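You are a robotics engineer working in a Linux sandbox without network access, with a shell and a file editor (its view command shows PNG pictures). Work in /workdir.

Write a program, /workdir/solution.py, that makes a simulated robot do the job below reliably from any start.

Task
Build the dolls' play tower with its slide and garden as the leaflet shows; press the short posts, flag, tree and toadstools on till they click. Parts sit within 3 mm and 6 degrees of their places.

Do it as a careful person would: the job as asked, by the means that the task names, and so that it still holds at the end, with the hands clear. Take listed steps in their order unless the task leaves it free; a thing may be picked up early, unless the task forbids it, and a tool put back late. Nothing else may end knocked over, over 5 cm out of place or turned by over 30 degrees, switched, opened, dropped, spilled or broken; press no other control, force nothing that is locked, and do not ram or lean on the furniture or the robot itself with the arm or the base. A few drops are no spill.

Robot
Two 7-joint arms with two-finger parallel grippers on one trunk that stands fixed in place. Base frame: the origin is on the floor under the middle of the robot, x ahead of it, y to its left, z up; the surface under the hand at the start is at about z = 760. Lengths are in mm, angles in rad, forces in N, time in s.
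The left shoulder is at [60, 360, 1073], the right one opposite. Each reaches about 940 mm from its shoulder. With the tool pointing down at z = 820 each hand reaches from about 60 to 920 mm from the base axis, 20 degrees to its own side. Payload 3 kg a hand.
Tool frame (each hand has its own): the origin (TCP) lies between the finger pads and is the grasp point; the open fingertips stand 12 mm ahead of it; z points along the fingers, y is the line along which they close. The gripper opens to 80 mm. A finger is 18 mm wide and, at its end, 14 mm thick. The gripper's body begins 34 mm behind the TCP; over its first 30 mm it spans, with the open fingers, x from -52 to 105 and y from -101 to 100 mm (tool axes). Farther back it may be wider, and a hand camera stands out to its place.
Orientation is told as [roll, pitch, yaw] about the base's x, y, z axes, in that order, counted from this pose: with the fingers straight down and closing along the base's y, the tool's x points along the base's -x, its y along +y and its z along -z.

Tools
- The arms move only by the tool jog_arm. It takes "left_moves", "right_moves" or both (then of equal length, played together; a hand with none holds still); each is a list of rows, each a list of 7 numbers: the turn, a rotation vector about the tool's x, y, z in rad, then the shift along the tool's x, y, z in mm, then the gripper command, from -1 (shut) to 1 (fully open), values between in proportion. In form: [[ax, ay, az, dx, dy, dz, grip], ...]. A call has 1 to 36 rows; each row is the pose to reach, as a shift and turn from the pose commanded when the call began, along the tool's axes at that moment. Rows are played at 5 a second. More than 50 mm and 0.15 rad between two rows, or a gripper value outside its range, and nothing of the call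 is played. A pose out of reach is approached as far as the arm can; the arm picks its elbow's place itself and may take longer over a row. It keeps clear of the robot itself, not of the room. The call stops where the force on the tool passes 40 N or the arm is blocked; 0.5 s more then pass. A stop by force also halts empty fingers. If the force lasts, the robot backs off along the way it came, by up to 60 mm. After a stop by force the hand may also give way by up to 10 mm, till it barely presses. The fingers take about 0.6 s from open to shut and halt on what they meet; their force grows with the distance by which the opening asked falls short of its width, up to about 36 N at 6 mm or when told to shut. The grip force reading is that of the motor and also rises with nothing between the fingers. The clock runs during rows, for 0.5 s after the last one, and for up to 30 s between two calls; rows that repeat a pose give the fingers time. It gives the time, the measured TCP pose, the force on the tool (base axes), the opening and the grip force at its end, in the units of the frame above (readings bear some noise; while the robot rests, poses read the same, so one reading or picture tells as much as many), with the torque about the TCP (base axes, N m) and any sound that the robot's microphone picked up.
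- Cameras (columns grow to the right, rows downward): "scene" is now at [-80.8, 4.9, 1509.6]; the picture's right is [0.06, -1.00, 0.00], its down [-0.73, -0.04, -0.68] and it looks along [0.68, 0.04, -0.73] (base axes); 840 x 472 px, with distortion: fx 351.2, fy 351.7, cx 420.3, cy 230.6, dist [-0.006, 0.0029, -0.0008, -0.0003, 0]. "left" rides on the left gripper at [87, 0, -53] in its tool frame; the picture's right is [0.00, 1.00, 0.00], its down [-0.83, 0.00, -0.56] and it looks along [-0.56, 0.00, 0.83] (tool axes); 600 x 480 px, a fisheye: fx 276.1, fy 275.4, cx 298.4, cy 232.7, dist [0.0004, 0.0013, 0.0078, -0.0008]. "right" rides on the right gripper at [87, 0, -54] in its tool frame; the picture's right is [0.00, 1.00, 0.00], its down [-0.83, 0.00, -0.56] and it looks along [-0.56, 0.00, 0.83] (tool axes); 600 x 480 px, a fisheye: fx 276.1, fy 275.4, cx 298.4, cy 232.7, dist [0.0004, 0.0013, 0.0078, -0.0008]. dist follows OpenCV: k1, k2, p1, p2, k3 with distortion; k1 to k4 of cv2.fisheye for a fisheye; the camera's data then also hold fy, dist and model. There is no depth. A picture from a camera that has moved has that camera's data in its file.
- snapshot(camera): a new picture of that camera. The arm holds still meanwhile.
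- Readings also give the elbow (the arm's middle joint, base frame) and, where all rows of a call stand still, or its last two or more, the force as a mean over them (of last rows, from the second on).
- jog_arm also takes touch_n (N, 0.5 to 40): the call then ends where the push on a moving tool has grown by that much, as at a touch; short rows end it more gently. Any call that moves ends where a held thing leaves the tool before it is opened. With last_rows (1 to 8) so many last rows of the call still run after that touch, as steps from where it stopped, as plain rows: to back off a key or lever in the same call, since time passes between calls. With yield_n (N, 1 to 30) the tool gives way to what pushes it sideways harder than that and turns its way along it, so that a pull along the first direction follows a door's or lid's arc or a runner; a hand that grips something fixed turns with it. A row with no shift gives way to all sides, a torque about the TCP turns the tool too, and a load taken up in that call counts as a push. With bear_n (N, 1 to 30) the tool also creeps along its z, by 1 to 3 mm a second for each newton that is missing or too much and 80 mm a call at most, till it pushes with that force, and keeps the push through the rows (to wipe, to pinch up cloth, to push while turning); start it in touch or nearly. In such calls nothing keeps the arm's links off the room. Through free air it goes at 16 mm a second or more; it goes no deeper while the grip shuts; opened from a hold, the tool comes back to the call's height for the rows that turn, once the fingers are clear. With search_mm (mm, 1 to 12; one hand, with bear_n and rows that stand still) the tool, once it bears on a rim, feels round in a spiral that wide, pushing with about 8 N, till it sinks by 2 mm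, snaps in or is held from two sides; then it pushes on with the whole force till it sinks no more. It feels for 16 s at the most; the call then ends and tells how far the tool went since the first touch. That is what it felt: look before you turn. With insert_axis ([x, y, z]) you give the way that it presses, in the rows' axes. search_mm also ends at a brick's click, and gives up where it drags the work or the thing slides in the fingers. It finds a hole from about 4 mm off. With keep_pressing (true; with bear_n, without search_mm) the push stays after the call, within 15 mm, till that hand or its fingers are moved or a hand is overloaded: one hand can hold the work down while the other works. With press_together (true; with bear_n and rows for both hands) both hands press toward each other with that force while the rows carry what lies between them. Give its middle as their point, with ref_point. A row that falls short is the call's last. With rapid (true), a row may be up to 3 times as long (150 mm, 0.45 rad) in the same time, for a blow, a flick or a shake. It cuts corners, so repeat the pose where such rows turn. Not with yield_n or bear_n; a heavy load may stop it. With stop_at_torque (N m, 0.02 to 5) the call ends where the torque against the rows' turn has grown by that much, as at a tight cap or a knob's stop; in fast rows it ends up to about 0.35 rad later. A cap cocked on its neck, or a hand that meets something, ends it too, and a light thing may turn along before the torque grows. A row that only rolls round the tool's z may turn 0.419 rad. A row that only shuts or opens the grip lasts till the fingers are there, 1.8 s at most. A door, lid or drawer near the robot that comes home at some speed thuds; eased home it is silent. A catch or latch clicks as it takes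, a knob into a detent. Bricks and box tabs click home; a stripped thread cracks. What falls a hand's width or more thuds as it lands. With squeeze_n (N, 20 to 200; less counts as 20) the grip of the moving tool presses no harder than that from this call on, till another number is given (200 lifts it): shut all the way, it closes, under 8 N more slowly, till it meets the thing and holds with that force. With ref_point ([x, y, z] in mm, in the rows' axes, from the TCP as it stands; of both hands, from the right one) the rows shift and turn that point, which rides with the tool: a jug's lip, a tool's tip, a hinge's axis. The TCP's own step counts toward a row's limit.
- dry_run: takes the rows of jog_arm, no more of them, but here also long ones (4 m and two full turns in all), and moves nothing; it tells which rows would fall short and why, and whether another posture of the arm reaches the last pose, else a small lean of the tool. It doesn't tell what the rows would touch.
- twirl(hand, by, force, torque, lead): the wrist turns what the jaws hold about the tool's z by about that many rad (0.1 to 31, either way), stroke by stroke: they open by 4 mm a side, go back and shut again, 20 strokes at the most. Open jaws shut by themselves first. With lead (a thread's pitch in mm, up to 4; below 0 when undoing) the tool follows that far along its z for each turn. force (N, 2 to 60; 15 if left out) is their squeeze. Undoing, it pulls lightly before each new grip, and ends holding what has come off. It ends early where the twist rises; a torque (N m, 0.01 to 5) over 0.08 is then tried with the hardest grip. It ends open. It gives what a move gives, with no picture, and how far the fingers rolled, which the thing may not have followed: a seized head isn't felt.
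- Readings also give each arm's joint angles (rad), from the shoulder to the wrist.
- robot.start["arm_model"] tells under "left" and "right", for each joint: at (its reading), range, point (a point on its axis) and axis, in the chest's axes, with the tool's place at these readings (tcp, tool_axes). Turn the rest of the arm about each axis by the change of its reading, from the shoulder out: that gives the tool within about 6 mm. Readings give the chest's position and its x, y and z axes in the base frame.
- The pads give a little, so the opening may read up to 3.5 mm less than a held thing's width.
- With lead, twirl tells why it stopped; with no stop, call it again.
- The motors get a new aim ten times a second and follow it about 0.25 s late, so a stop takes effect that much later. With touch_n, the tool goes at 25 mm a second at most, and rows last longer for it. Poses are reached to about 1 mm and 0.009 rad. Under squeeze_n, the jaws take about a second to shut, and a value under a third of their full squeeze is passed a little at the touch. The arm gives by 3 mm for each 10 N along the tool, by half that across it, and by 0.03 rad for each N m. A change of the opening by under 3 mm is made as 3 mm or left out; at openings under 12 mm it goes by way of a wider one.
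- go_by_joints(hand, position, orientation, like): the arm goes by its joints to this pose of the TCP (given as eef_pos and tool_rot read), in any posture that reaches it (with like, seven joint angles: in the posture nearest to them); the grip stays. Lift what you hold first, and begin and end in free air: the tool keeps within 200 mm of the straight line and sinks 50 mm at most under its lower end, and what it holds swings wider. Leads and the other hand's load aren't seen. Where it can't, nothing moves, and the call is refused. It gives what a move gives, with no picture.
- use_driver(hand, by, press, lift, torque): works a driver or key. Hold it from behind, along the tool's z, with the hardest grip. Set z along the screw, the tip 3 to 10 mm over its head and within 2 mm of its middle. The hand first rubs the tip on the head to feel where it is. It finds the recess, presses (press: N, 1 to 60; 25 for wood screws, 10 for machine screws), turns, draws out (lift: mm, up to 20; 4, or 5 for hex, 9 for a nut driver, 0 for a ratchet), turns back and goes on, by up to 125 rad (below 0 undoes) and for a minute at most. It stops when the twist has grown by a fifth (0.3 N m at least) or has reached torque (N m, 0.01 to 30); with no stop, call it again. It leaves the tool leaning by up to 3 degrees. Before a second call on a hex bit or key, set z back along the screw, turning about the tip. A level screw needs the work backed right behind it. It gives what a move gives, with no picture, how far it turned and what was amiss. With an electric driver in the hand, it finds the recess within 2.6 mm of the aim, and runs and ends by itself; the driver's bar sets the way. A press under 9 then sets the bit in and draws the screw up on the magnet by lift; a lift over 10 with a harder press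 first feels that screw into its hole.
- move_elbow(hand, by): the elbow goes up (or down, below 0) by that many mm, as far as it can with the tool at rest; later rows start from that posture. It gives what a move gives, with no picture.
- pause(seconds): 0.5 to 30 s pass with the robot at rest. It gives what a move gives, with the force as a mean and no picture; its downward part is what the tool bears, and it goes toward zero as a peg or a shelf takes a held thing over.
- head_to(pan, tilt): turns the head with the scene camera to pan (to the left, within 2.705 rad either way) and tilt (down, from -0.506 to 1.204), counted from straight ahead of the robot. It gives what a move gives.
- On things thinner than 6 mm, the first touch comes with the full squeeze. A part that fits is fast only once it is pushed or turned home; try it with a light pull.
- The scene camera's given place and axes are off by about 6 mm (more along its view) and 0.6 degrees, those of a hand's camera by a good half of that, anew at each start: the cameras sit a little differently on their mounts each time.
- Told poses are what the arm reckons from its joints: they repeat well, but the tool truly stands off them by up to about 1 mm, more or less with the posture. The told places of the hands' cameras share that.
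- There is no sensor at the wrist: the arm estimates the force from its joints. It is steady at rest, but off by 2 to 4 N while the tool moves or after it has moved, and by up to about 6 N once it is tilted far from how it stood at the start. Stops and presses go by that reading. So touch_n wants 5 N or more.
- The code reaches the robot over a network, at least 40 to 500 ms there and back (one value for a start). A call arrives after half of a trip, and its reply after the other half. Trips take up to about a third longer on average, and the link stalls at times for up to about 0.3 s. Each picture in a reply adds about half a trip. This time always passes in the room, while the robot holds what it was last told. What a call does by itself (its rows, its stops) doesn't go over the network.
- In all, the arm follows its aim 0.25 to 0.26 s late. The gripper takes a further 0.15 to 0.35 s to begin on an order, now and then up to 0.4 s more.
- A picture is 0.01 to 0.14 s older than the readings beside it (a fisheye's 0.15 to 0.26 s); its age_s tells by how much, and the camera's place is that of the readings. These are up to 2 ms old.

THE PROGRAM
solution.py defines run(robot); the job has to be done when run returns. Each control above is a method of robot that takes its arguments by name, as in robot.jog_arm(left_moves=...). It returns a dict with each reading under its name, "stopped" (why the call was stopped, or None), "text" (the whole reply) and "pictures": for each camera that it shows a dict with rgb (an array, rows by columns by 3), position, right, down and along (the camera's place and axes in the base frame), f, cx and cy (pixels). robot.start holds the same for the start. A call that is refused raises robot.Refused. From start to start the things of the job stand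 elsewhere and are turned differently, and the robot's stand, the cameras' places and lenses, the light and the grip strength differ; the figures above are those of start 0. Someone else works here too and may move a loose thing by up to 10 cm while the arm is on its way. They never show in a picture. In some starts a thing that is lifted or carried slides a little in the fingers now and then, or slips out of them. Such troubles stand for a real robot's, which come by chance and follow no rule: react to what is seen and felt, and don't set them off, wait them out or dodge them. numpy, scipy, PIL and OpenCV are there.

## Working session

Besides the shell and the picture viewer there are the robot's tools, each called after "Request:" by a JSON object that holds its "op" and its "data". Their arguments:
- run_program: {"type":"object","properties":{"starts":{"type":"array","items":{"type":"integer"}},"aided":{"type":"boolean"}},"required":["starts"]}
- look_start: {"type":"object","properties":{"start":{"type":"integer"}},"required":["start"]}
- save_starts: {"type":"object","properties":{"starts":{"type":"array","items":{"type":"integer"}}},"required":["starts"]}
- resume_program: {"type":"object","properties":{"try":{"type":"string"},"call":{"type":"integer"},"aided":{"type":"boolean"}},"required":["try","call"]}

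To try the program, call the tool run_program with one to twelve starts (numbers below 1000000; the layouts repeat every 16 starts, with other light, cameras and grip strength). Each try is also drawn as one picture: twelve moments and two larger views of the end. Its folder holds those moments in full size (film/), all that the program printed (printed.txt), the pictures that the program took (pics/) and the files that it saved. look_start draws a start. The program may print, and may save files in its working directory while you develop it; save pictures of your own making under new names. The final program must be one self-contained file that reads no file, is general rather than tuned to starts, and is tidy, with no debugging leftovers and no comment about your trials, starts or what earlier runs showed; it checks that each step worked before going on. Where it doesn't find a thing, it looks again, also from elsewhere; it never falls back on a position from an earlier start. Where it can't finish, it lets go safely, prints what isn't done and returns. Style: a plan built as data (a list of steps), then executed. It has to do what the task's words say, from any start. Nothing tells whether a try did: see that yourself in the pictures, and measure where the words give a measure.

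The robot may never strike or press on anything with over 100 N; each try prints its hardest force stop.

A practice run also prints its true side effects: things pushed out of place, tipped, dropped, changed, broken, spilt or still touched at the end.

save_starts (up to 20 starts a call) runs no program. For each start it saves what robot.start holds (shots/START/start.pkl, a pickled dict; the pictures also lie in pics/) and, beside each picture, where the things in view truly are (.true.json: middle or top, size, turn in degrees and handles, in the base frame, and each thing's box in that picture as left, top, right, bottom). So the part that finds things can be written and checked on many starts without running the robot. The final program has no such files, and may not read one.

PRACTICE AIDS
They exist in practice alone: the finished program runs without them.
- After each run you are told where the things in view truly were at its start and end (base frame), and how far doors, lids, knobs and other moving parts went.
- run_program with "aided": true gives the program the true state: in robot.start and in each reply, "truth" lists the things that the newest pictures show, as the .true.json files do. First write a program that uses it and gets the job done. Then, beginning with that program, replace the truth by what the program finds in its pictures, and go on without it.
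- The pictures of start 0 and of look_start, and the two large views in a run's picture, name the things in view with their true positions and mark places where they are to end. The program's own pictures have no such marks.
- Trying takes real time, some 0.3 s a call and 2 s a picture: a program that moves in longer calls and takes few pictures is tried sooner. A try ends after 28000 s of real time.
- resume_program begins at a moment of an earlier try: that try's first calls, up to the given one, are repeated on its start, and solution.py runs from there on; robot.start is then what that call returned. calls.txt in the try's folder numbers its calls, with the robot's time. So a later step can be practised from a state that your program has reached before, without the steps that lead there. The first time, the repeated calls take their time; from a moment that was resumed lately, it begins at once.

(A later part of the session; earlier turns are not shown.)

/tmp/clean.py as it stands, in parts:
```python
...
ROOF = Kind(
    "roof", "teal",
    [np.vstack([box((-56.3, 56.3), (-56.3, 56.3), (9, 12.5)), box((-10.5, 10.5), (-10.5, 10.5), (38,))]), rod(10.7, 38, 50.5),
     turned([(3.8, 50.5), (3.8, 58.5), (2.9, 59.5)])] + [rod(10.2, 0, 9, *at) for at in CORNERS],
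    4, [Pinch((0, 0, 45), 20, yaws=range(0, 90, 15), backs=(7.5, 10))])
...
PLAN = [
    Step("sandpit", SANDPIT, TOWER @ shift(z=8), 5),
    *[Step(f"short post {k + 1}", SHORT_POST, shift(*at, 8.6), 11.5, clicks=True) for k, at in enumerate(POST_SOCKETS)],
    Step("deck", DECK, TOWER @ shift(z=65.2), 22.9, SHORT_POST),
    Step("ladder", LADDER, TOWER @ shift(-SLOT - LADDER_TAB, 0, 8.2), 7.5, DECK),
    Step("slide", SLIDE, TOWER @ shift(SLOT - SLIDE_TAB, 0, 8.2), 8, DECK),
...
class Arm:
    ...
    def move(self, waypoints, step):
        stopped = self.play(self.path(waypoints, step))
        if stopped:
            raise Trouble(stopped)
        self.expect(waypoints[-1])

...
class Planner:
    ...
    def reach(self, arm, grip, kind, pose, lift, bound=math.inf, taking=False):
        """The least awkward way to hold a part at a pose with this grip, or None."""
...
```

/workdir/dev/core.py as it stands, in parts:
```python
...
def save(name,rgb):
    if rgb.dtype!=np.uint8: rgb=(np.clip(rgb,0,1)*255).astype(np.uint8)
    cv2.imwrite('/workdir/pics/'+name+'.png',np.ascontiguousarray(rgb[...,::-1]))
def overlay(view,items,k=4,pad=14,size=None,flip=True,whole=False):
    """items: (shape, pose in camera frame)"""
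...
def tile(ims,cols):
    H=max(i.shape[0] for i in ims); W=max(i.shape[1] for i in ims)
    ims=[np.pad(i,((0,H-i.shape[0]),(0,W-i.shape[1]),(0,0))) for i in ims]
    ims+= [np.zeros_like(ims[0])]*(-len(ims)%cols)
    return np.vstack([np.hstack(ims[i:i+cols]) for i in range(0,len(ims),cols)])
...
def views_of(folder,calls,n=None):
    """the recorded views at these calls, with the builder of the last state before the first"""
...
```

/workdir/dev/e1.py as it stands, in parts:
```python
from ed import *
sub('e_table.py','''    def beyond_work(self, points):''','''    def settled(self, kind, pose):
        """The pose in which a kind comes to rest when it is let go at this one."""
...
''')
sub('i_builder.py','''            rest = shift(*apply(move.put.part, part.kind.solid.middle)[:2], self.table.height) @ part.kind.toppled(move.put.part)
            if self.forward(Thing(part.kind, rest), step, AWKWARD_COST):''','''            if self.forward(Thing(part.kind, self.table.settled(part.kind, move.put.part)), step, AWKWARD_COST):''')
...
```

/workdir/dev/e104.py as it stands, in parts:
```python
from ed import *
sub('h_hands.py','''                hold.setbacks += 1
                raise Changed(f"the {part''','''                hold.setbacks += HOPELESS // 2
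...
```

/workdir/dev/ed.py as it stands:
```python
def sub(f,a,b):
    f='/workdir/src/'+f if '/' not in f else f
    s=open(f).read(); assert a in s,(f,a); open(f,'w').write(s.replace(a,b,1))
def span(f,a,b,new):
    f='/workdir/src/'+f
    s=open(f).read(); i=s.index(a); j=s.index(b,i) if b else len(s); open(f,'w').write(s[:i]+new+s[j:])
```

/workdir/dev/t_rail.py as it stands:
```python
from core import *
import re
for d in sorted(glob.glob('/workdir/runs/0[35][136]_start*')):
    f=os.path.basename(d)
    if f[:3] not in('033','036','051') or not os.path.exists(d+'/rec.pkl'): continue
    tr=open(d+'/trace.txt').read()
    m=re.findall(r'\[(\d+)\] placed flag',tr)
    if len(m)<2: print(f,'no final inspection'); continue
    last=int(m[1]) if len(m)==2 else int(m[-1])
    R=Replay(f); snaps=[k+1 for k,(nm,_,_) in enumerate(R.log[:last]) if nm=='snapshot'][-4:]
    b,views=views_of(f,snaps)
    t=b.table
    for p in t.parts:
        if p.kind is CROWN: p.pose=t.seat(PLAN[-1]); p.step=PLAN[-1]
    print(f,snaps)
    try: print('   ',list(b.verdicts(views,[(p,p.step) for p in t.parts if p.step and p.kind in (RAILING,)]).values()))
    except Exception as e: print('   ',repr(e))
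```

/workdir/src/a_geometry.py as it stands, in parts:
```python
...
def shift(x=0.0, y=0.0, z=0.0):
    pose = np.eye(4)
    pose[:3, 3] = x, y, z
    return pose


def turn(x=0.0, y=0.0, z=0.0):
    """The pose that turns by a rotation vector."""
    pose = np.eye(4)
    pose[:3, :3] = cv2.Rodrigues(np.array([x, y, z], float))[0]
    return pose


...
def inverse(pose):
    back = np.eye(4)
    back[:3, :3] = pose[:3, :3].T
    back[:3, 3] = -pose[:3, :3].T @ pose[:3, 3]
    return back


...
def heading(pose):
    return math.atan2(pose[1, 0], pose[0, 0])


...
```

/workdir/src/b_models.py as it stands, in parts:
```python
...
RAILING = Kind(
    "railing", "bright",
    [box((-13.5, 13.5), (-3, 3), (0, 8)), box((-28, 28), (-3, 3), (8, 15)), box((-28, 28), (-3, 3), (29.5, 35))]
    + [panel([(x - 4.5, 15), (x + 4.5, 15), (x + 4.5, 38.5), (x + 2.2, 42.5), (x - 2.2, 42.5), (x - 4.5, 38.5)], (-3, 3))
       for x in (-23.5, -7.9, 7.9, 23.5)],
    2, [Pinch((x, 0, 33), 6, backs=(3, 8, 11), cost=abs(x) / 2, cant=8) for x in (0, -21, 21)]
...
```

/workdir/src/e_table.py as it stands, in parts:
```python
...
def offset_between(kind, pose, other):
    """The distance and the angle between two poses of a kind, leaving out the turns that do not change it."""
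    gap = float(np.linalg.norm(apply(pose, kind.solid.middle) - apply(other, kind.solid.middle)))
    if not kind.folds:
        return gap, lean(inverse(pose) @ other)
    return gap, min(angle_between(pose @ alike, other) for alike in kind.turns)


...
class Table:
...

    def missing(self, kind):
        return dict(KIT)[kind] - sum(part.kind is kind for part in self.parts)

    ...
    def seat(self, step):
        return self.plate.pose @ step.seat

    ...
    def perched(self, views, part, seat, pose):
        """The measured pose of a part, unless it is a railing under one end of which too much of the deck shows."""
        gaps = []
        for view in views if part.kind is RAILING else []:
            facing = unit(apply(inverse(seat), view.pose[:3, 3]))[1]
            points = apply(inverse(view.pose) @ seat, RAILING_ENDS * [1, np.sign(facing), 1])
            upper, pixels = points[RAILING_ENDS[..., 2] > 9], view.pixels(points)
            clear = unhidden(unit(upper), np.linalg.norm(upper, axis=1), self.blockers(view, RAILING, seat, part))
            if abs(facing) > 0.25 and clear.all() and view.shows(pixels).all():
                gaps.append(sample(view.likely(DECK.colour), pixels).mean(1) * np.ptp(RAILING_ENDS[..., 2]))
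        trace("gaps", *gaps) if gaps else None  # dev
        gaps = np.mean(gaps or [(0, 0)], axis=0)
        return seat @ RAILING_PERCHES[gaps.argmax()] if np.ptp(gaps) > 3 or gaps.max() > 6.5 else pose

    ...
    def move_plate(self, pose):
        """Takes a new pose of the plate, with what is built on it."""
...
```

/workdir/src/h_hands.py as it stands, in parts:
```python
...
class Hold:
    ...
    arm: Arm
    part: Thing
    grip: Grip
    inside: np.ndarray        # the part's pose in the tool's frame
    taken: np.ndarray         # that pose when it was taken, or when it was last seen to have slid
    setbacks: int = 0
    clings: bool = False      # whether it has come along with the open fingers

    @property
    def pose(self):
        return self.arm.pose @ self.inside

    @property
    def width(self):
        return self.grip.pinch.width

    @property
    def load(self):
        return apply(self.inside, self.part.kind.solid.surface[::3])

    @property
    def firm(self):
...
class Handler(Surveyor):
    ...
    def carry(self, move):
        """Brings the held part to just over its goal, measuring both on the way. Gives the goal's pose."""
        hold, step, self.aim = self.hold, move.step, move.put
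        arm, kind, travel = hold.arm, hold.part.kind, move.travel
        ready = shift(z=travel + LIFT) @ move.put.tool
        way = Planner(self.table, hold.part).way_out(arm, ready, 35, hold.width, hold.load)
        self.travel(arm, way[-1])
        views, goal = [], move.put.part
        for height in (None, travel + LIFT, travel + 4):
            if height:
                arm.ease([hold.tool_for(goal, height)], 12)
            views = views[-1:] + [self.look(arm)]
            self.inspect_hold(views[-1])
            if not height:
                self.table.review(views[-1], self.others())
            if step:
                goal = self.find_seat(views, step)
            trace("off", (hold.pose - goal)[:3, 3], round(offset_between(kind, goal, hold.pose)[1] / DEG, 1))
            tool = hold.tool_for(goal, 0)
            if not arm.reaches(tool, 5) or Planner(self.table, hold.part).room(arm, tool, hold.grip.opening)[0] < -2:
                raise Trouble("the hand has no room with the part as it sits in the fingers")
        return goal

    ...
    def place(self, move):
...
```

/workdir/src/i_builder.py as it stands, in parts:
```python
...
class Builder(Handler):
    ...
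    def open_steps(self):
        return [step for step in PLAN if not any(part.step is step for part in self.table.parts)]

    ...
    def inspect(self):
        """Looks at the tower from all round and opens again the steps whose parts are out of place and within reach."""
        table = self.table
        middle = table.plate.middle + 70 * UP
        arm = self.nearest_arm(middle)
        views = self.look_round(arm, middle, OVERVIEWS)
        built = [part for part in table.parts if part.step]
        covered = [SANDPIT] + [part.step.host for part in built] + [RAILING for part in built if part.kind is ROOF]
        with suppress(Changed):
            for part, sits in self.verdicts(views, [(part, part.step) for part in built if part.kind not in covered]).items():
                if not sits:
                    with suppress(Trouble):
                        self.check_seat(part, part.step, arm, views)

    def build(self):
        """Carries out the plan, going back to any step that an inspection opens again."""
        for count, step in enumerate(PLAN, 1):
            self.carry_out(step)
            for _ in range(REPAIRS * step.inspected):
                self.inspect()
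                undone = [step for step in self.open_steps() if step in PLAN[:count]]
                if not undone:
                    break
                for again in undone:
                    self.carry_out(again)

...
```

```bash
cd /workdir/dev && cat > t_rail2.py <<'EOF'
from core import *
b,views=views_of('051_start109',[574,576,578,580])
t=b.table
t.move_plate(shift(631.92,-99.19,760)@turn(z=heading(t.plate.pose)))
ims=[]
for p in t.parts:
    if p.kind is RAILING and p.step.name=='railing 1':
        for v in views:
            ims.append(overlay(v,[(RAILING.looks[0][0],inverse(v.pose)@t.seat(p.step))],size=(480,420),pad=20))
save('v',tile(ims,2))
EOF
python t_rail2.py; grep -n -A14 "state railing 1" ../runs/051_start109/trace.txt | head -40; grep "railing\|gaps" ../runs/051_start109/trace.txt
```

```text
178:[268] state railing 1
179-[268] == railing railing 1 right 0 0 (0, 0, 33) 0.3
180-[272] part [ 0.51  0.05  0.01  0.    0.   -0.  ] 0.85 0.91 623
181-[277] hold [-0.2  0.1  0. ] [ 0.   0.  -0.1] 0.71 0.98 195 
182-[277] plate [-0.67  0.8   0.1 ] [-0.04  0.06 -0.02] 0.88 673
183-[277] host [-0.58 -1.01 -0.15] [-0.03  0.01  0.18] 0.78 312
184-[277] off [-2.01 -1.35 57.17] 0.4
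185-[279] hold [0.5 0.2 0.3] [ 0.1 -0.1 -0.5] 0.68 0.95 201 [0.6 0.2 1.9] [ 0.1 -0.1 -0.5] 0.74 0.97 236 SLID
186-[279] plate [-0.14  0.11  0.24] [-0.11  0.14  0.04] 0.89 1391
187-[279] host [-0.63 -0.87 -0.08] [-0.02  0.06  0.14] 0.75 511
188-[279] off [ 0.84  0.02 23.64] 0.9
189-[281] hold [-0.5 -0.1 -0.2] [-0.2 -0.   0.3] 0.72 0.88 225 [-0.7 -0.1 -2.1] [-0.1  0.1  0.4] 0.74 0.90 234 SLID
190-[281] plate [ 0.16 -0.14  0.3 ] [-0.15  0.12 -0.03] 0.9 1458
191-[281] host [-0.9  -0.04 -0.48] [-0.16  0.07  0.15] 0.69 433
192-[281] off [-1.11  1.07  9.9 ] 0.5
[149] unsure railing 0.48 0.56 75 9
[268] state railing 1
[268] == railing railing 1 right 0 0 (0, 0, 33) 0.3
[291] placed railing 1 [-0.54  1.64  3.24] [ 0.39 -0.1   0.83] 0.75 0.82 464 plate [ 633.94 -100.24  760.  ]
[291] gaps [2.42 3.27]
[299] placed railing 1 [ 1.08  0.52 -0.54] [ 0.36 -0.04  0.37] 0.61 0.79 544 plate [ 634.2  -100.29  760.  ]
[299] gaps [0. 0.] [2.53 4.02] [1.75 2.5 ]
[299] state railing 2
[299] == railing railing 2 left 16 16 (0, 0, 33) 0.7
[324] placed railing 2 [ 0.35  0.32 -0.62] [-0.38 -0.03  1.01] 0.84 0.95 504 plate [ 632.11 -100.49  760.  ]
[324] gaps [0.45 0.26]
[335] placed railing 1 [0.83 0.62 0.7 ] [0.11 0.23 0.4 ] 0.54 0.75 259 plate [ 634.35 -100.44  760.  ]
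[335] gaps [3.67 2.62] [4.27 3.15]
[335] placed railing 2 [ 0.43 -0.38 -0.1 ] [0.13 0.27 0.34] 0.77 0.9 437 plate [ 634.35 -100.44  760.  ]
[335] gaps [1.68 0.97] [0.84 0.65]
```

View /workdir/pics/v.png

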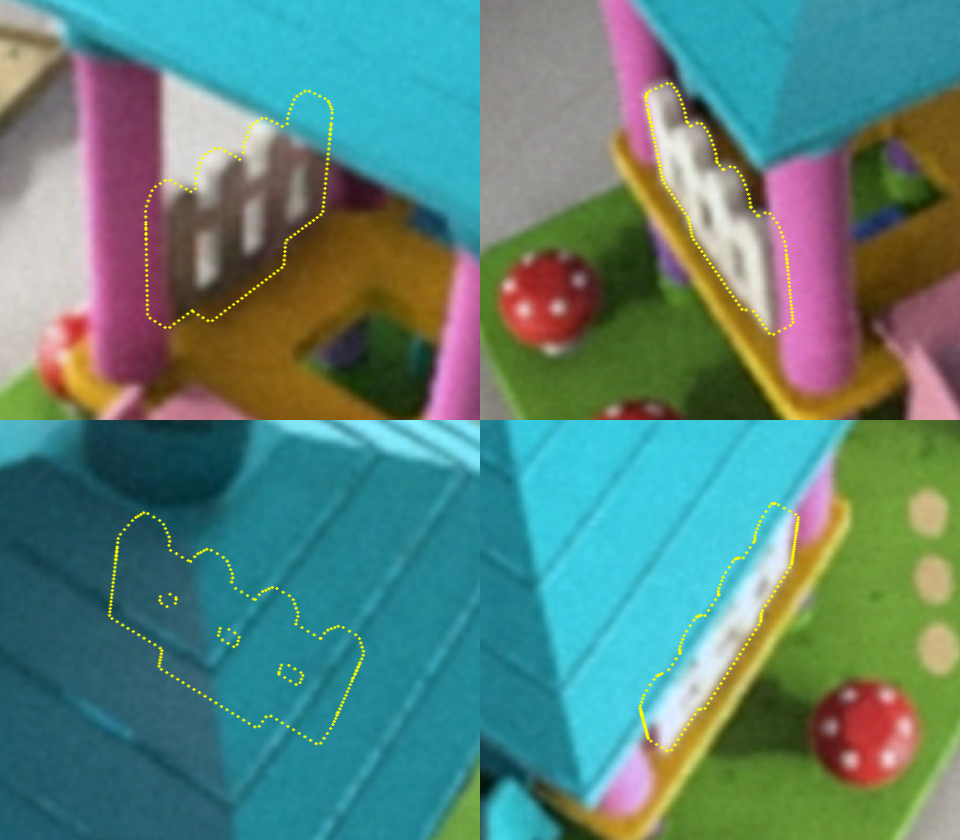

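```bash
cd /workdir/dev && cat > e52.py <<'EOF'
from ed import sub
sub('h_hands.py','arm, kind, travel = hold.arm, hold.part.kind, move.travel','arm, travel = hold.arm, move.travel')
sub('h_hands.py','offset_between(kind, goal, hold.pose)[1]','offset_between(hold.part.kind, goal, hold.pose)[1]')
sub('e_table.py','''    def missing(self, kind):''','''    @property
    def roofed(self):
        """Whether the roof is on, which shades the railings and keeps the hands from them."""
        return any(part.step and part.kind is ROOF for part in self.parts)

    def missing(self, kind):''')
sub('e_table.py','for view in views if part.kind is RAILING else []:','for view in views if part.kind is RAILING and not self.roofed else []:')
sub('i_builder.py','whose parts are out of place and within reach."""','whose parts show out of place."""')
sub('i_builder.py',' + [RAILING for part in built if part.kind is ROOF]','')
sub('i_builder.py','''                undone = [step for step in self.open_steps() if step in PLAN[:count]]
''','''                undone = [step for step in self.open_steps()
                          if step in PLAN[:count] and not (step.kind is RAILING and self.table.roofed)]
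''')
sub('i_builder.py','going back to any step that an inspection opens again."""','going back to any step that an inspection opens again and that is still within reach."""')
EOF
python e52.py && cd .. && python dev/clean.py && python dev/unused.py && cd dev && timeout 500 python t_rail.py 2>&1 | grep "^    " | sort | uniq -c
```

```text
2582 lines
139
      1     [False, True]
     14     [True, True]
      7     [True]
```

Request:
{"op": "run_program", "data": {"starts": [81,99,85,87,120,122,107,127]}}

```text
start 81: the program ran to its end; ended at 1711 s after 704 calls; force stops 0; side effects: none; picture: runs/052_start81/film.png
truly, at the start (base frame, mm): tower lawn plate middle [692.0, -23.0, 770.0], turned -167.0 degrees; toy sandpit middle [757.0, -304.0, 773.0], turned -88.0 degrees; tall post middle [597.0, 305.0, 808.0], turned -91.0 degrees; tall post middle [597.0, 261.0, 808.0], turned -91.0 degrees; tall post middle [596.0, 217.0, 808.0], turned -91.0 degrees; tall post middle [596.0, 173.0, 808.0], turned -91.0 degrees; tower deck middle [685.0, 268.0, 776.0], turned -91.0 degrees; slide chute middle [846.0, -257.0, 804.0], turned -88.0 degrees; toy ladder middle [754.0, -214.0, 804.0], turned 92.0 degrees; toy railing middle [684.0, 174.0, 787.0], turned -1.0 degrees; toy railing middle [822.0, 172.0, 787.0], turned -1.0 degrees; tower roof middle [823.0, 264.0, 794.0], turned -91.0 degrees; short post middle [552.0, 306.0, 804.0], turned -91.0 degrees; short post middle [552.0, 262.0, 804.0], turned -91.0 degrees; short post middle [551.0, 218.0, 804.0], turned -91.0 degrees; short post middle [551.0, 174.0, 804.0], turned -91.0 degrees
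truly, at the end (base frame, mm): tower lawn plate middle [685.0, -23.0, 770.0], turned -166.0 degrees; toy sandpit middle [727.0, -35.0, 777.0], turned -166.0 degrees; tall post middle [698.0, -83.0, 878.0], turned -166.0 degrees; tall post middle [679.0, -5.0, 878.0], turned -166.0 degrees; tall post middle [756.0, 14.0, 878.0], turned -60.0 degrees; tall post middle [776.0, -64.0, 878.0], turned -75.0 degrees; tower deck middle [727.0, -34.0, 829.0], turned 104.0 degrees; slide chute middle [629.0, -60.0, 808.0], turned -166.0 degrees; toy ladder middle [789.0, -19.0, 808.0], turned 14.0 degrees; toy railing middle [717.0, 7.0, 847.0], turned -166.0 degrees; toy railing middle [738.0, -76.0, 847.0], turned 14.0 degrees; tower roof middle [727.0, -35.0, 944.0], turned -166.0 degrees; short post middle [698.0, -83.0, 809.0], turned -136.0 degrees; short post middle [679.0, -6.0, 809.0], turned -62.0 degrees; short post middle [776.0, -64.0, 809.0], turned -106.0 degrees; short post middle [756.0, 14.0, 809.0], turned -152.0 degrees
railing 2: the railing does not sit in its place
The play tower is built.

start 99: the program ran to its end; ended at 1524 s after 602 calls; force stops 0; side effects: none; picture: runs/052_start99/film.png
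truly, at the start (base frame, mm): tower lawn plate middle [706.0, -9.0, 770.0], turned -24.0 degrees; toy sandpit middle [766.0, -304.0, 773.0], turned -88.0 degrees; tall post middle [621.0, 300.0, 808.0], turned -90.0 degrees; tall post middle [621.0, 256.0, 808.0], turned -90.0 degrees; tall post middle [621.0, 212.0, 808.0], turned -90.0 degrees; tall post middle [621.0, 168.0, 808.0], turned -90.0 degrees; tower deck middle [709.0, 264.0, 776.0], turned -90.0 degrees; slide chute middle [854.0, -255.0, 804.0], turned -88.0 degrees; toy ladder middle [762.0, -213.0, 804.0], turned 92.0 degrees; toy railing middle [709.0, 170.0, 787.0], turned 0.0 degrees; toy railing middle [847.0, 170.0, 787.0], turned 0.0 degrees; tower roof middle [847.0, 262.0, 794.0], turned -90.0 degrees; short post middle [576.0, 300.0, 804.0], turned -90.0 degrees; short post middle [576.0, 256.0, 804.0], turned -90.0 degrees; short post middle [576.0, 212.0, 804.0], turned -90.0 degrees; short post middle [576.0, 168.0, 804.0], turned -90.0 degrees
truly, at the end (base frame, mm): tower lawn plate middle [704.0, -8.0, 770.0], turned -24.0 degrees; toy sandpit middle [678.0, 28.0, 777.0], turned -114.0 degrees; tall post middle [731.0, 48.0, 878.0], turned -177.0 degrees; tall post middle [699.0, -25.0, 878.0], turned 171.0 degrees; tall post middle [658.0, 80.0, 878.0], turned -52.0 degrees; tall post middle [626.0, 7.0, 878.0], turned -81.0 degrees; tower deck middle [679.0, 27.0, 829.0], turned 66.0 degrees; slide chute middle [771.0, -15.0, 808.0], turned -25.0 degrees; toy ladder middle [621.0, 53.0, 808.0], turned 156.0 degrees; toy railing middle [661.0, -12.0, 847.0], turned 156.0 degrees; toy railing middle [696.0, 67.0, 847.0], turned -25.0 degrees; tower roof middle [679.0,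 27.0, 944.0], turned -114.0 degrees; short post middle [699.0, -25.0, 809.0], turned -145.0 degrees; short post middle [658.0, 80.0, 809.0], turned -84.0 degrees; short post middle [626.0, 7.0, 809.0], turned -99.0 degrees; toy flag middle [685.0, 24.0, 985.0], turned -23.0 degrees
sandpit: stopped in row 28 (right hand): the held thing left the tool; the commanded pose is now the measured one
The play tower is built.

start 85: the program ran to its end; ended at 1477 s after 639 calls; force stops 0; side effects: none; picture: runs/052_start85/film.png
truly, at the start (base frame, mm): tower lawn plate middle [630.0, -26.0, 770.0], turned 2.0 degrees; toy sandpit middle [819.0, -310.0, 773.0], turned -84.0 degrees; tall post middle [651.0, 247.0, 808.0], turned -89.0 degrees; tall post middle [652.0, 203.0, 808.0], turned -89.0 degrees; tall post middle [653.0, 159.0, 808.0], turned -89.0 degrees; tall post middle [653.0, 115.0, 808.0], turned -89.0 degrees; tower deck middle [740.0, 213.0, 776.0], turned -89.0 degrees; slide chute middle [903.0, -256.0, 804.0], turned -84.0 degrees; toy ladder middle [809.0, -220.0, 804.0], turned 96.0 degrees; toy railing middle [741.0, 119.0, 787.0], turned 1.0 degrees; toy railing middle [879.0, 121.0, 787.0], turned 1.0 degrees; tower roof middle [878.0, 213.0, 794.0], turned -89.0 degrees; short post middle [606.0, 246.0, 804.0], turned -89.0 degrees; short post middle [607.0, 202.0, 804.0], turned -89.0 degrees; short post middle [608.0, 158.0, 804.0], turned -89.0 degrees; short post middle [608.0, 114.0, 804.0], turned -89.0 degrees
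truly, at the end (base frame, mm): tower lawn plate middle [627.0, -29.0, 770.0], turned 2.0 degrees; toy sandpit middle [588.0, -9.0, 777.0], turned 92.0 degrees; tall post middle [626.0, 34.0, 878.0], turned -177.0 degrees; tall post middle [546.0, 30.0, 878.0], turned -73.0 degrees; tall post middle [550.0, -50.0, 878.0], turned -87.0 degrees; tall post middle [630.0, -46.0, 878.0], turned 2.0 degrees; tower deck middle [588.0, -8.0, 829.0], turned 3.0 degrees; slide chute middle [689.0, -2.0, 808.0], turned 4.0 degrees; toy ladder middle [525.0, -11.0, 808.0], turned -177.0 degrees; toy railing middle [590.0, -51.0, 847.0], turned -178.0 degrees; toy railing middle [586.0, 35.0, 847.0], turned -177.0 degrees; tower roof middle [588.0, -8.0, 944.0], turned -88.0 degrees; short post middle [630.0, -46.0, 809.0], turned -12.0 degrees; short post middle [546.0, 30.0, 809.0], turned -72.0 degrees; short post middle [550.0, -50.0, 809.0], turned -71.0 degrees; toy flag middle [595.0, -8.0, 985.0], turned 3.0 degrees
sandpit: not where it was: ladder
The play tower is built.

start 87: the program ran to its end; ended at 1299 s after 585 calls; force stops 0; side effects: none; picture: runs/052_start87/film.png
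truly, at the start (base frame, mm): tower lawn plate middle [614.0, -60.0, 770.0], turned -175.0 degrees; toy sandpit middle [765.0, -348.0, 773.0], turned -87.0 degrees; tall post middle [600.0, 254.0, 808.0], turned -90.0 degrees; tall post middle [600.0, 210.0, 808.0], turned -90.0 degrees; tall post middle [600.0, 166.0, 808.0], turned -90.0 degrees; tall post middle [600.0, 122.0, 808.0], turned -90.0 degrees; tower deck middle [688.0, 218.0, 776.0], turned -90.0 degrees; slide chute middle [852.0, -298.0, 804.0], turned -87.0 degrees; toy ladder middle [760.0, -257.0, 804.0], turned 93.0 degrees; toy railing middle [688.0, 124.0, 787.0], turned 0.0 degrees; toy railing middle [826.0, 124.0, 787.0], turned 0.0 degrees; tower roof middle [826.0, 216.0, 794.0], turned -90.0 degrees; short post middle [555.0, 254.0, 804.0], turned -90.0 degrees; short post middle [555.0, 210.0, 804.0], turned -90.0 degrees; short post middle [555.0, 166.0, 804.0], turned -90.0 degrees; short post middle [555.0, 122.0, 804.0], turned -90.0 degrees
truly, at the end (base frame, mm): tower lawn plate middle [609.0, -64.0, 770.0], turned -174.0 degrees; toy sandpit middle [650.0, -82.0, 777.0], turned -174.0 degrees; tall post middle [613.0, -125.0, 878.0], turned 170.0 degrees; tall post middle [605.0, -46.0, 878.0], turned -84.0 degrees; tall post middle [693.0, -117.0, 878.0], turned -114.0 degrees; tall post middle [685.0, -38.0, 878.0], turned -158.0 degrees; tower deck middle [649.0, -82.0, 829.0], turned 96.0 degrees; slide chute middle [548.0, -91.0, 808.0], turned -175.0 degrees; toy ladder middle [712.0, -76.0, 808.0], turned 6.0 degrees; toy railing middle [644.0, -39.0, 847.0], turned -174.0 degrees; toy railing middle [653.0, -124.0, 847.0], turned 6.0 degrees; tower roof middle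 [649.0, -82.0, 944.0], turned -84.0 degrees; short post middle [614.0, -126.0, 809.0], turned -140.0 degrees; short post middle [605.0, -46.0, 809.0], turned -68.0 degrees; short post middle [693.0, -117.0, 809.0], turned -99.0 degrees; short post middle [685.0, -38.0, 809.0], turned -143.0 degrees
The play tower is built.

start 120: the program ran to its end; ended at 1411 s after 593 calls; force stops 0; side effects: none; picture: runs/052_start120/film.png
truly, at the start (base frame, mm): tower lawn plate middle [697.0, 87.0, 770.0], turned 177.0 degrees; toy sandpit middle [767.0, -191.0, 773.0], turned -94.0 degrees; tall post middle [598.0, 397.0, 808.0], turned -90.0 degrees; tall post middle [598.0, 353.0, 808.0], turned -90.0 degrees; tall post middle [598.0, 309.0, 808.0], turned -90.0 degrees; tall post middle [598.0, 265.0, 808.0], turned -90.0 degrees; tower deck middle [686.0, 361.0, 776.0], turned -90.0 degrees; slide chute middle [859.0, -153.0, 804.0], turned -94.0 degrees; toy ladder middle [773.0, -101.0, 804.0], turned 86.0 degrees; toy railing middle [686.0, 267.0, 787.0], turned 0.0 degrees; toy railing middle [824.0, 268.0, 787.0], turned 0.0 degrees; tower roof middle [824.0, 360.0, 794.0], turned -90.0 degrees; short post middle [553.0, 397.0, 804.0], turned -90.0 degrees; short post middle [553.0, 353.0, 804.0], turned -90.0 degrees; short post middle [553.0, 309.0, 804.0], turned -90.0 degrees; short post middle [553.0, 265.0, 804.0], turned -90.0 degrees
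truly, at the end (base frame, mm): tower lawn plate middle [691.0, 87.0, 770.0], turned 177.0 degrees; toy sandpit middle [727.0, 63.0, 777.0], turned -3.0 degrees; tall post middle [685.0, 25.0, 878.0], turned -168.0 degrees; tall post middle [690.0, 105.0, 878.0], turned -153.0 degrees; tall post middle [770.0, 101.0, 878.0], turned -46.0 degrees; tall post middle [765.0, 21.0, 878.0], turned -123.0 degrees; tower deck middle [727.0, 63.0, 829.0], turned 87.0 degrees; slide chute middle [626.0, 69.0, 808.0], turned 177.0 degrees; toy ladder middle [790.0, 59.0, 808.0], turned -3.0 degrees; toy railing middle [724.0, 20.0, 847.0], turned 177.0 degrees; toy railing middle [729.0, 106.0, 847.0], turned -3.0 degrees; tower roof middle [727.0, 63.0, 944.0], turned 177.0 degrees; short post middle [690.0, 105.0, 809.0], turned -108.0 degrees; short post middle [685.0, 25.0, 809.0], turned -108.0 degrees; short post middle [765.0, 21.0, 809.0], turned -122.0 degrees; toy flag middle [720.0, 64.0, 985.0], turned 178.0 degrees
The play tower is built.

start 122: the program ran to its end; ended at 1293 s after 585 calls; force stops 0; side effects: none; picture: runs/052_start122/film.png
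truly, at the start (base frame, mm): tower lawn plate middle [599.0, 48.0, 770.0], turned -91.0 degrees; toy sandpit middle [713.0, -256.0, 773.0], turned -93.0 degrees; tall post middle [550.0, 354.0, 808.0], turned -90.0 degrees; tall post middle [550.0, 310.0, 808.0], turned -90.0 degrees; tall post middle [550.0, 266.0, 808.0], turned -90.0 degrees; tall post middle [550.0, 222.0, 808.0], turned -90.0 degrees; tower deck middle [638.0, 318.0, 776.0], turned -90.0 degrees; slide chute middle [805.0, -216.0, 804.0], turned -93.0 degrees; toy ladder middle [717.0, -166.0, 804.0], turned 87.0 degrees; toy railing middle [638.0, 224.0, 787.0], turned 0.0 degrees; toy railing middle [776.0, 224.0, 787.0], turned 0.0 degrees; tower roof middle [776.0, 316.0, 794.0], turned -90.0 degrees; short post middle [505.0, 354.0, 804.0], turned -90.0 degrees; short post middle [505.0, 310.0, 804.0], turned -90.0 degrees; short post middle [505.0, 266.0, 804.0], turned -90.0 degrees; short post middle [505.0, 222.0, 804.0], turned -90.0 degrees
truly, at the end (base frame, mm): tower lawn plate middle [594.0, 47.0, 770.0], turned -90.0 degrees; toy sandpit middle [615.0, 85.0, 777.0], turned 90.0 degrees; tall post middle [656.0, 45.0, 878.0], turned -161.0 degrees; tall post middle [576.0, 45.0, 878.0], turned -75.0 degrees; tall post middle [655.0, 125.0, 878.0], turned -59.0 degrees; tall post middle [575.0, 125.0, 878.0], turned -75.0 degrees; tower deck middle [615.0, 84.0, 829.0], turned 90.0 degrees; slide chute middle [616.0, -17.0, 808.0], turned -90.0 degrees; toy ladder middle [615.0, 147.0, 808.0], turned 90.0 degrees; toy railing middle [658.0, 84.0, 847.0], turned 90.0 degrees; toy railing middle [572.0, 84.0, 847.0], turned -90.0 degrees; tower roof middle [615.0, 85.0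, 944.0], turned 180.0 degrees; short post middle [656.0, 45.0, 809.0], turned -120.0 degrees; short post middle [576.0, 45.0, 809.0], turned -149.0 degrees; short post middle [656.0, 125.0, 809.0], turned -148.0 degrees; short post middle [576.0, 125.0, 809.0], turned -90.0 degrees
ladder: not where it was: ladder
The play tower is built.

start 107: the program ran to its end; ended at 1291 s after 579 calls; force stops 0; side effects: none; picture: runs/052_start107/film.png
truly, at the start (base frame, mm): tower lawn plate middle [525.0, -73.0, 770.0], turned -8.0 degrees; toy sandpit middle [711.0, -347.0, 773.0], turned -93.0 degrees; tall post middle [550.0, 254.0, 808.0], turned -90.0 degrees; tall post middle [550.0, 210.0, 808.0], turned -90.0 degrees; tall post middle [550.0, 166.0, 808.0], turned -90.0 degrees; tall post middle [550.0, 122.0, 808.0], turned -90.0 degrees; tower deck middle [638.0, 218.0, 776.0], turned -90.0 degrees; slide chute middle [803.0, -307.0, 804.0], turned -93.0 degrees; toy ladder middle [715.0, -257.0, 804.0], turned 87.0 degrees; toy railing middle [638.0, 124.0, 787.0], turned 0.0 degrees; toy railing middle [776.0, 124.0, 787.0], turned 0.0 degrees; tower roof middle [776.0, 216.0, 794.0], turned -90.0 degrees; short post middle [505.0, 254.0, 804.0], turned -90.0 degrees; short post middle [505.0, 210.0, 804.0], turned -90.0 degrees; short post middle [505.0, 166.0, 804.0], turned -90.0 degrees; short post middle [505.0, 122.0, 804.0], turned -90.0 degrees
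truly, at the end (base frame, mm): tower lawn plate middle [525.0, -75.0, 770.0], turned -6.0 degrees; toy sandpit middle [491.0, -50.0, 777.0], turned 173.0 degrees; tall post middle [534.0, -14.0, 878.0], turned 172.0 degrees; tall post middle [455.0, -5.0, 878.0], turned -66.0 degrees; tall post middle [446.0, -84.0, 878.0], turned -97.0 degrees; tall post middle [525.0, -93.0, 878.0], turned -82.0 degrees; tower deck middle [491.0, -49.0, 829.0], turned 84.0 degrees; slide chute middle [591.0, -60.0, 808.0], turned -7.0 degrees; toy ladder middle [428.0, -42.0, 808.0], turned 174.0 degrees; toy railing middle [485.0, -91.0, 847.0], turned 174.0 degrees; toy railing middle [496.0, -6.0, 847.0], turned -6.0 degrees; tower roof middle [490.0, -49.0, 944.0], turned -97.0 degrees; short post middle [525.0, -93.0, 809.0], turned 114.0 degrees; short post middle [455.0, -5.0, 809.0], turned -82.0 degrees; short post middle [446.0, -84.0, 809.0], turned -67.0 degrees; toy flag middle [497.0, -50.0, 985.0], turned -7.0 degrees
The play tower is built.

start 127: the program ran to its end; ended at 1441 s after 567 calls; force stops 0; side effects: none; picture: runs/052_start127/film.png
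truly, at the start (base frame, mm): tower lawn plate middle [623.0, -64.0, 770.0], turned -93.0 degrees; toy sandpit middle [770.0, -355.0, 773.0], turned -89.0 degrees; tall post middle [600.0, 254.0, 808.0], turned -90.0 degrees; tall post middle [600.0, 210.0, 808.0], turned -90.0 degrees; tall post middle [600.0, 166.0, 808.0], turned -90.0 degrees; tall post middle [600.0, 122.0, 808.0], turned -90.0 degrees; tower deck middle [688.0, 218.0, 776.0], turned -90.0 degrees; slide chute middle [859.0, -310.0, 804.0], turned -89.0 degrees; toy ladder middle [769.0, -265.0, 804.0], turned 91.0 degrees; toy railing middle [688.0, 124.0, 787.0], turned 0.0 degrees; toy railing middle [826.0, 124.0, 787.0], turned 0.0 degrees; tower roof middle [826.0, 216.0, 794.0], turned -90.0 degrees; short post middle [555.0, 254.0, 804.0], turned -90.0 degrees; short post middle [555.0, 210.0, 804.0], turned -90.0 degrees; short post middle [555.0, 166.0, 804.0], turned -90.0 degrees; short post middle [555.0, 122.0, 804.0], turned -90.0 degrees
truly, at the end (base frame, mm): tower lawn plate middle [619.0, -66.0, 770.0], turned -92.0 degrees; toy sandpit middle [642.0, -29.0, 777.0], turned 87.0 degrees; tall post middle [681.0, -71.0, 878.0], turned -122.0 degrees; tall post middle [601.0, -67.0, 878.0], turned -168.0 degrees; tall post middle [684.0, 9.0, 878.0], turned -78.0 degrees; tall post middle [604.0, 12.0, 878.0], turned -93.0 degrees; tower deck middle [642.0, -30.0, 829.0], turned 87.0 degrees; slide chute middle [638.0, -131.0, 808.0], turned -92.0 degrees; toy ladder middle [645.0, 33.0, 808.0], turned 87.0 degrees; toy railing middle [599.0, -27.0, 847.0], turned -93.0 degrees; toy railing middle [685.0, -31.0, 847.0], turned -93.0 degrees; tower roof middle [643.0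, -29.0, 944.0], turned -93.0 degrees; short post middle [601.0, -67.0, 809.0], turned -92.0 degrees; short post middle [684.0, 9.0, 809.0], turned -152.0 degrees; short post middle [604.0, 12.0, 809.0], turned -93.0 degrees; toy flag middle [643.0, -36.0, 985.0], turned -90.0 degrees
toadstool 1: not where it was: toadstool
The play tower is built.
```

View /workdir/runs/052_start81/film.png

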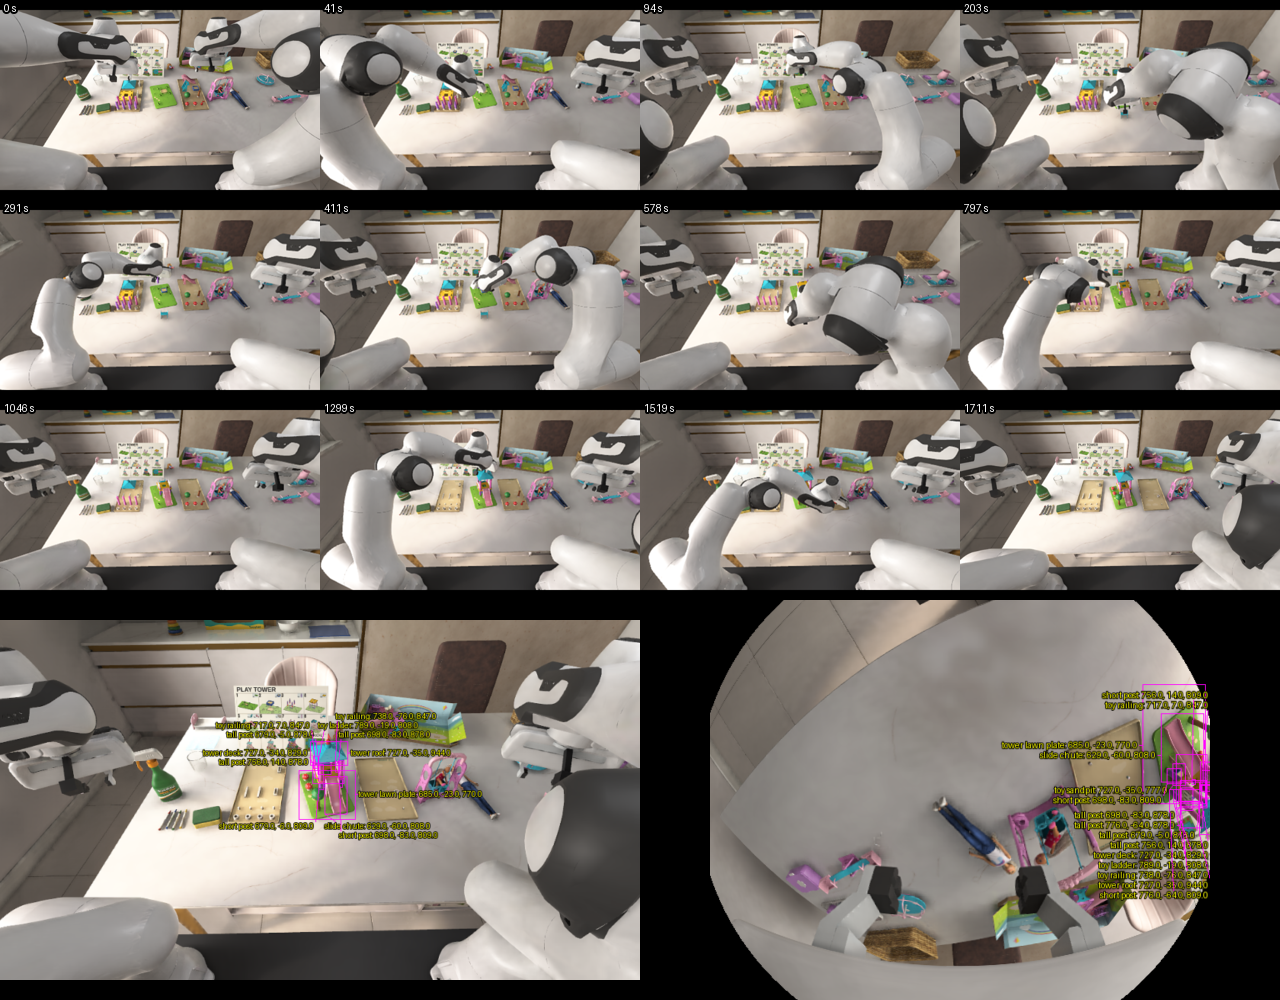

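```bash
cd /workdir; ls runs/052_start81 runs/052_start81/film; head -5 runs/052_start81/calls.txt; for s in 81 99 85 87 120 122 107 127; do echo $s $(grep -ci snap\\b runs/052_start$s/calls.txt) $(grep -ci thud runs/052_start$s/calls.txt); done; ls runs/052_start81/pics | wc -l; df -h /workdir | tail -1
```

```text
runs/052_start81:
calls.txt
film
film.png
pics
printed.txt
solution.py

runs/052_start81/film:
00_0s.png
01_41s.png
02_94s.png
03_203s.png
04_291s.png
05_411s.png
06_578s.png
07_797s.png
08_1046s.png
09_1299s.png
10_1519s.png
11_1711s.png
1 2.1 s jog_arm
2 2.3 s snapshot
3 4.8 s jog_arm
4 5.2 s snapshot
5 8.3 s jog_arm
81 0 0
99 0 0
85 0 0
87 0 0
120 0 0
122 0 0
107 0 0
127 0 0
398
/dev/vda        252G  7.6G   74G  10% /
```

```bash
cd /workdir && ls runs/052_start81/pics | tail -10; cat > dev/ends.py <<'EOF'
import sys,glob,cv2,numpy as np
ims=[]
for d in sorted(glob.glob(f'/workdir/runs/{sys.argv[1]}_start*')):
    fs=sorted(glob.glob(d+'/pics/*.png')+glob.glob(d+'/pics/*.jpg'))[-4:]
    pair=[]
    for f in (fs[1],fs[3]):
        im=cv2.imread(f)[::-1,::-1]
        im=cv2.resize(np.ascontiguousarray(im[90:420,120:480]),(400,366),interpolation=cv2.INTER_CUBIC)
        cv2.putText(im,d.split('start')[1],(5,22),0,.8,(0,0,255),2); ims.append(im)
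ims+=[np.zeros_like(ims[0])]*(-len(ims)%4)
cv2.imwrite('/workdir/pics/v.png',np.vstack([np.hstack(ims[i:i+4]) for i in range(0,len(ims),4)]))
EOF
python dev/ends.py 052
```

```text
751_right.json
751_right.png
753_right.json
753_right.png
756_right.json
756_right.png
758_right.json
758_right.png
760_right.json
760_right.png
```

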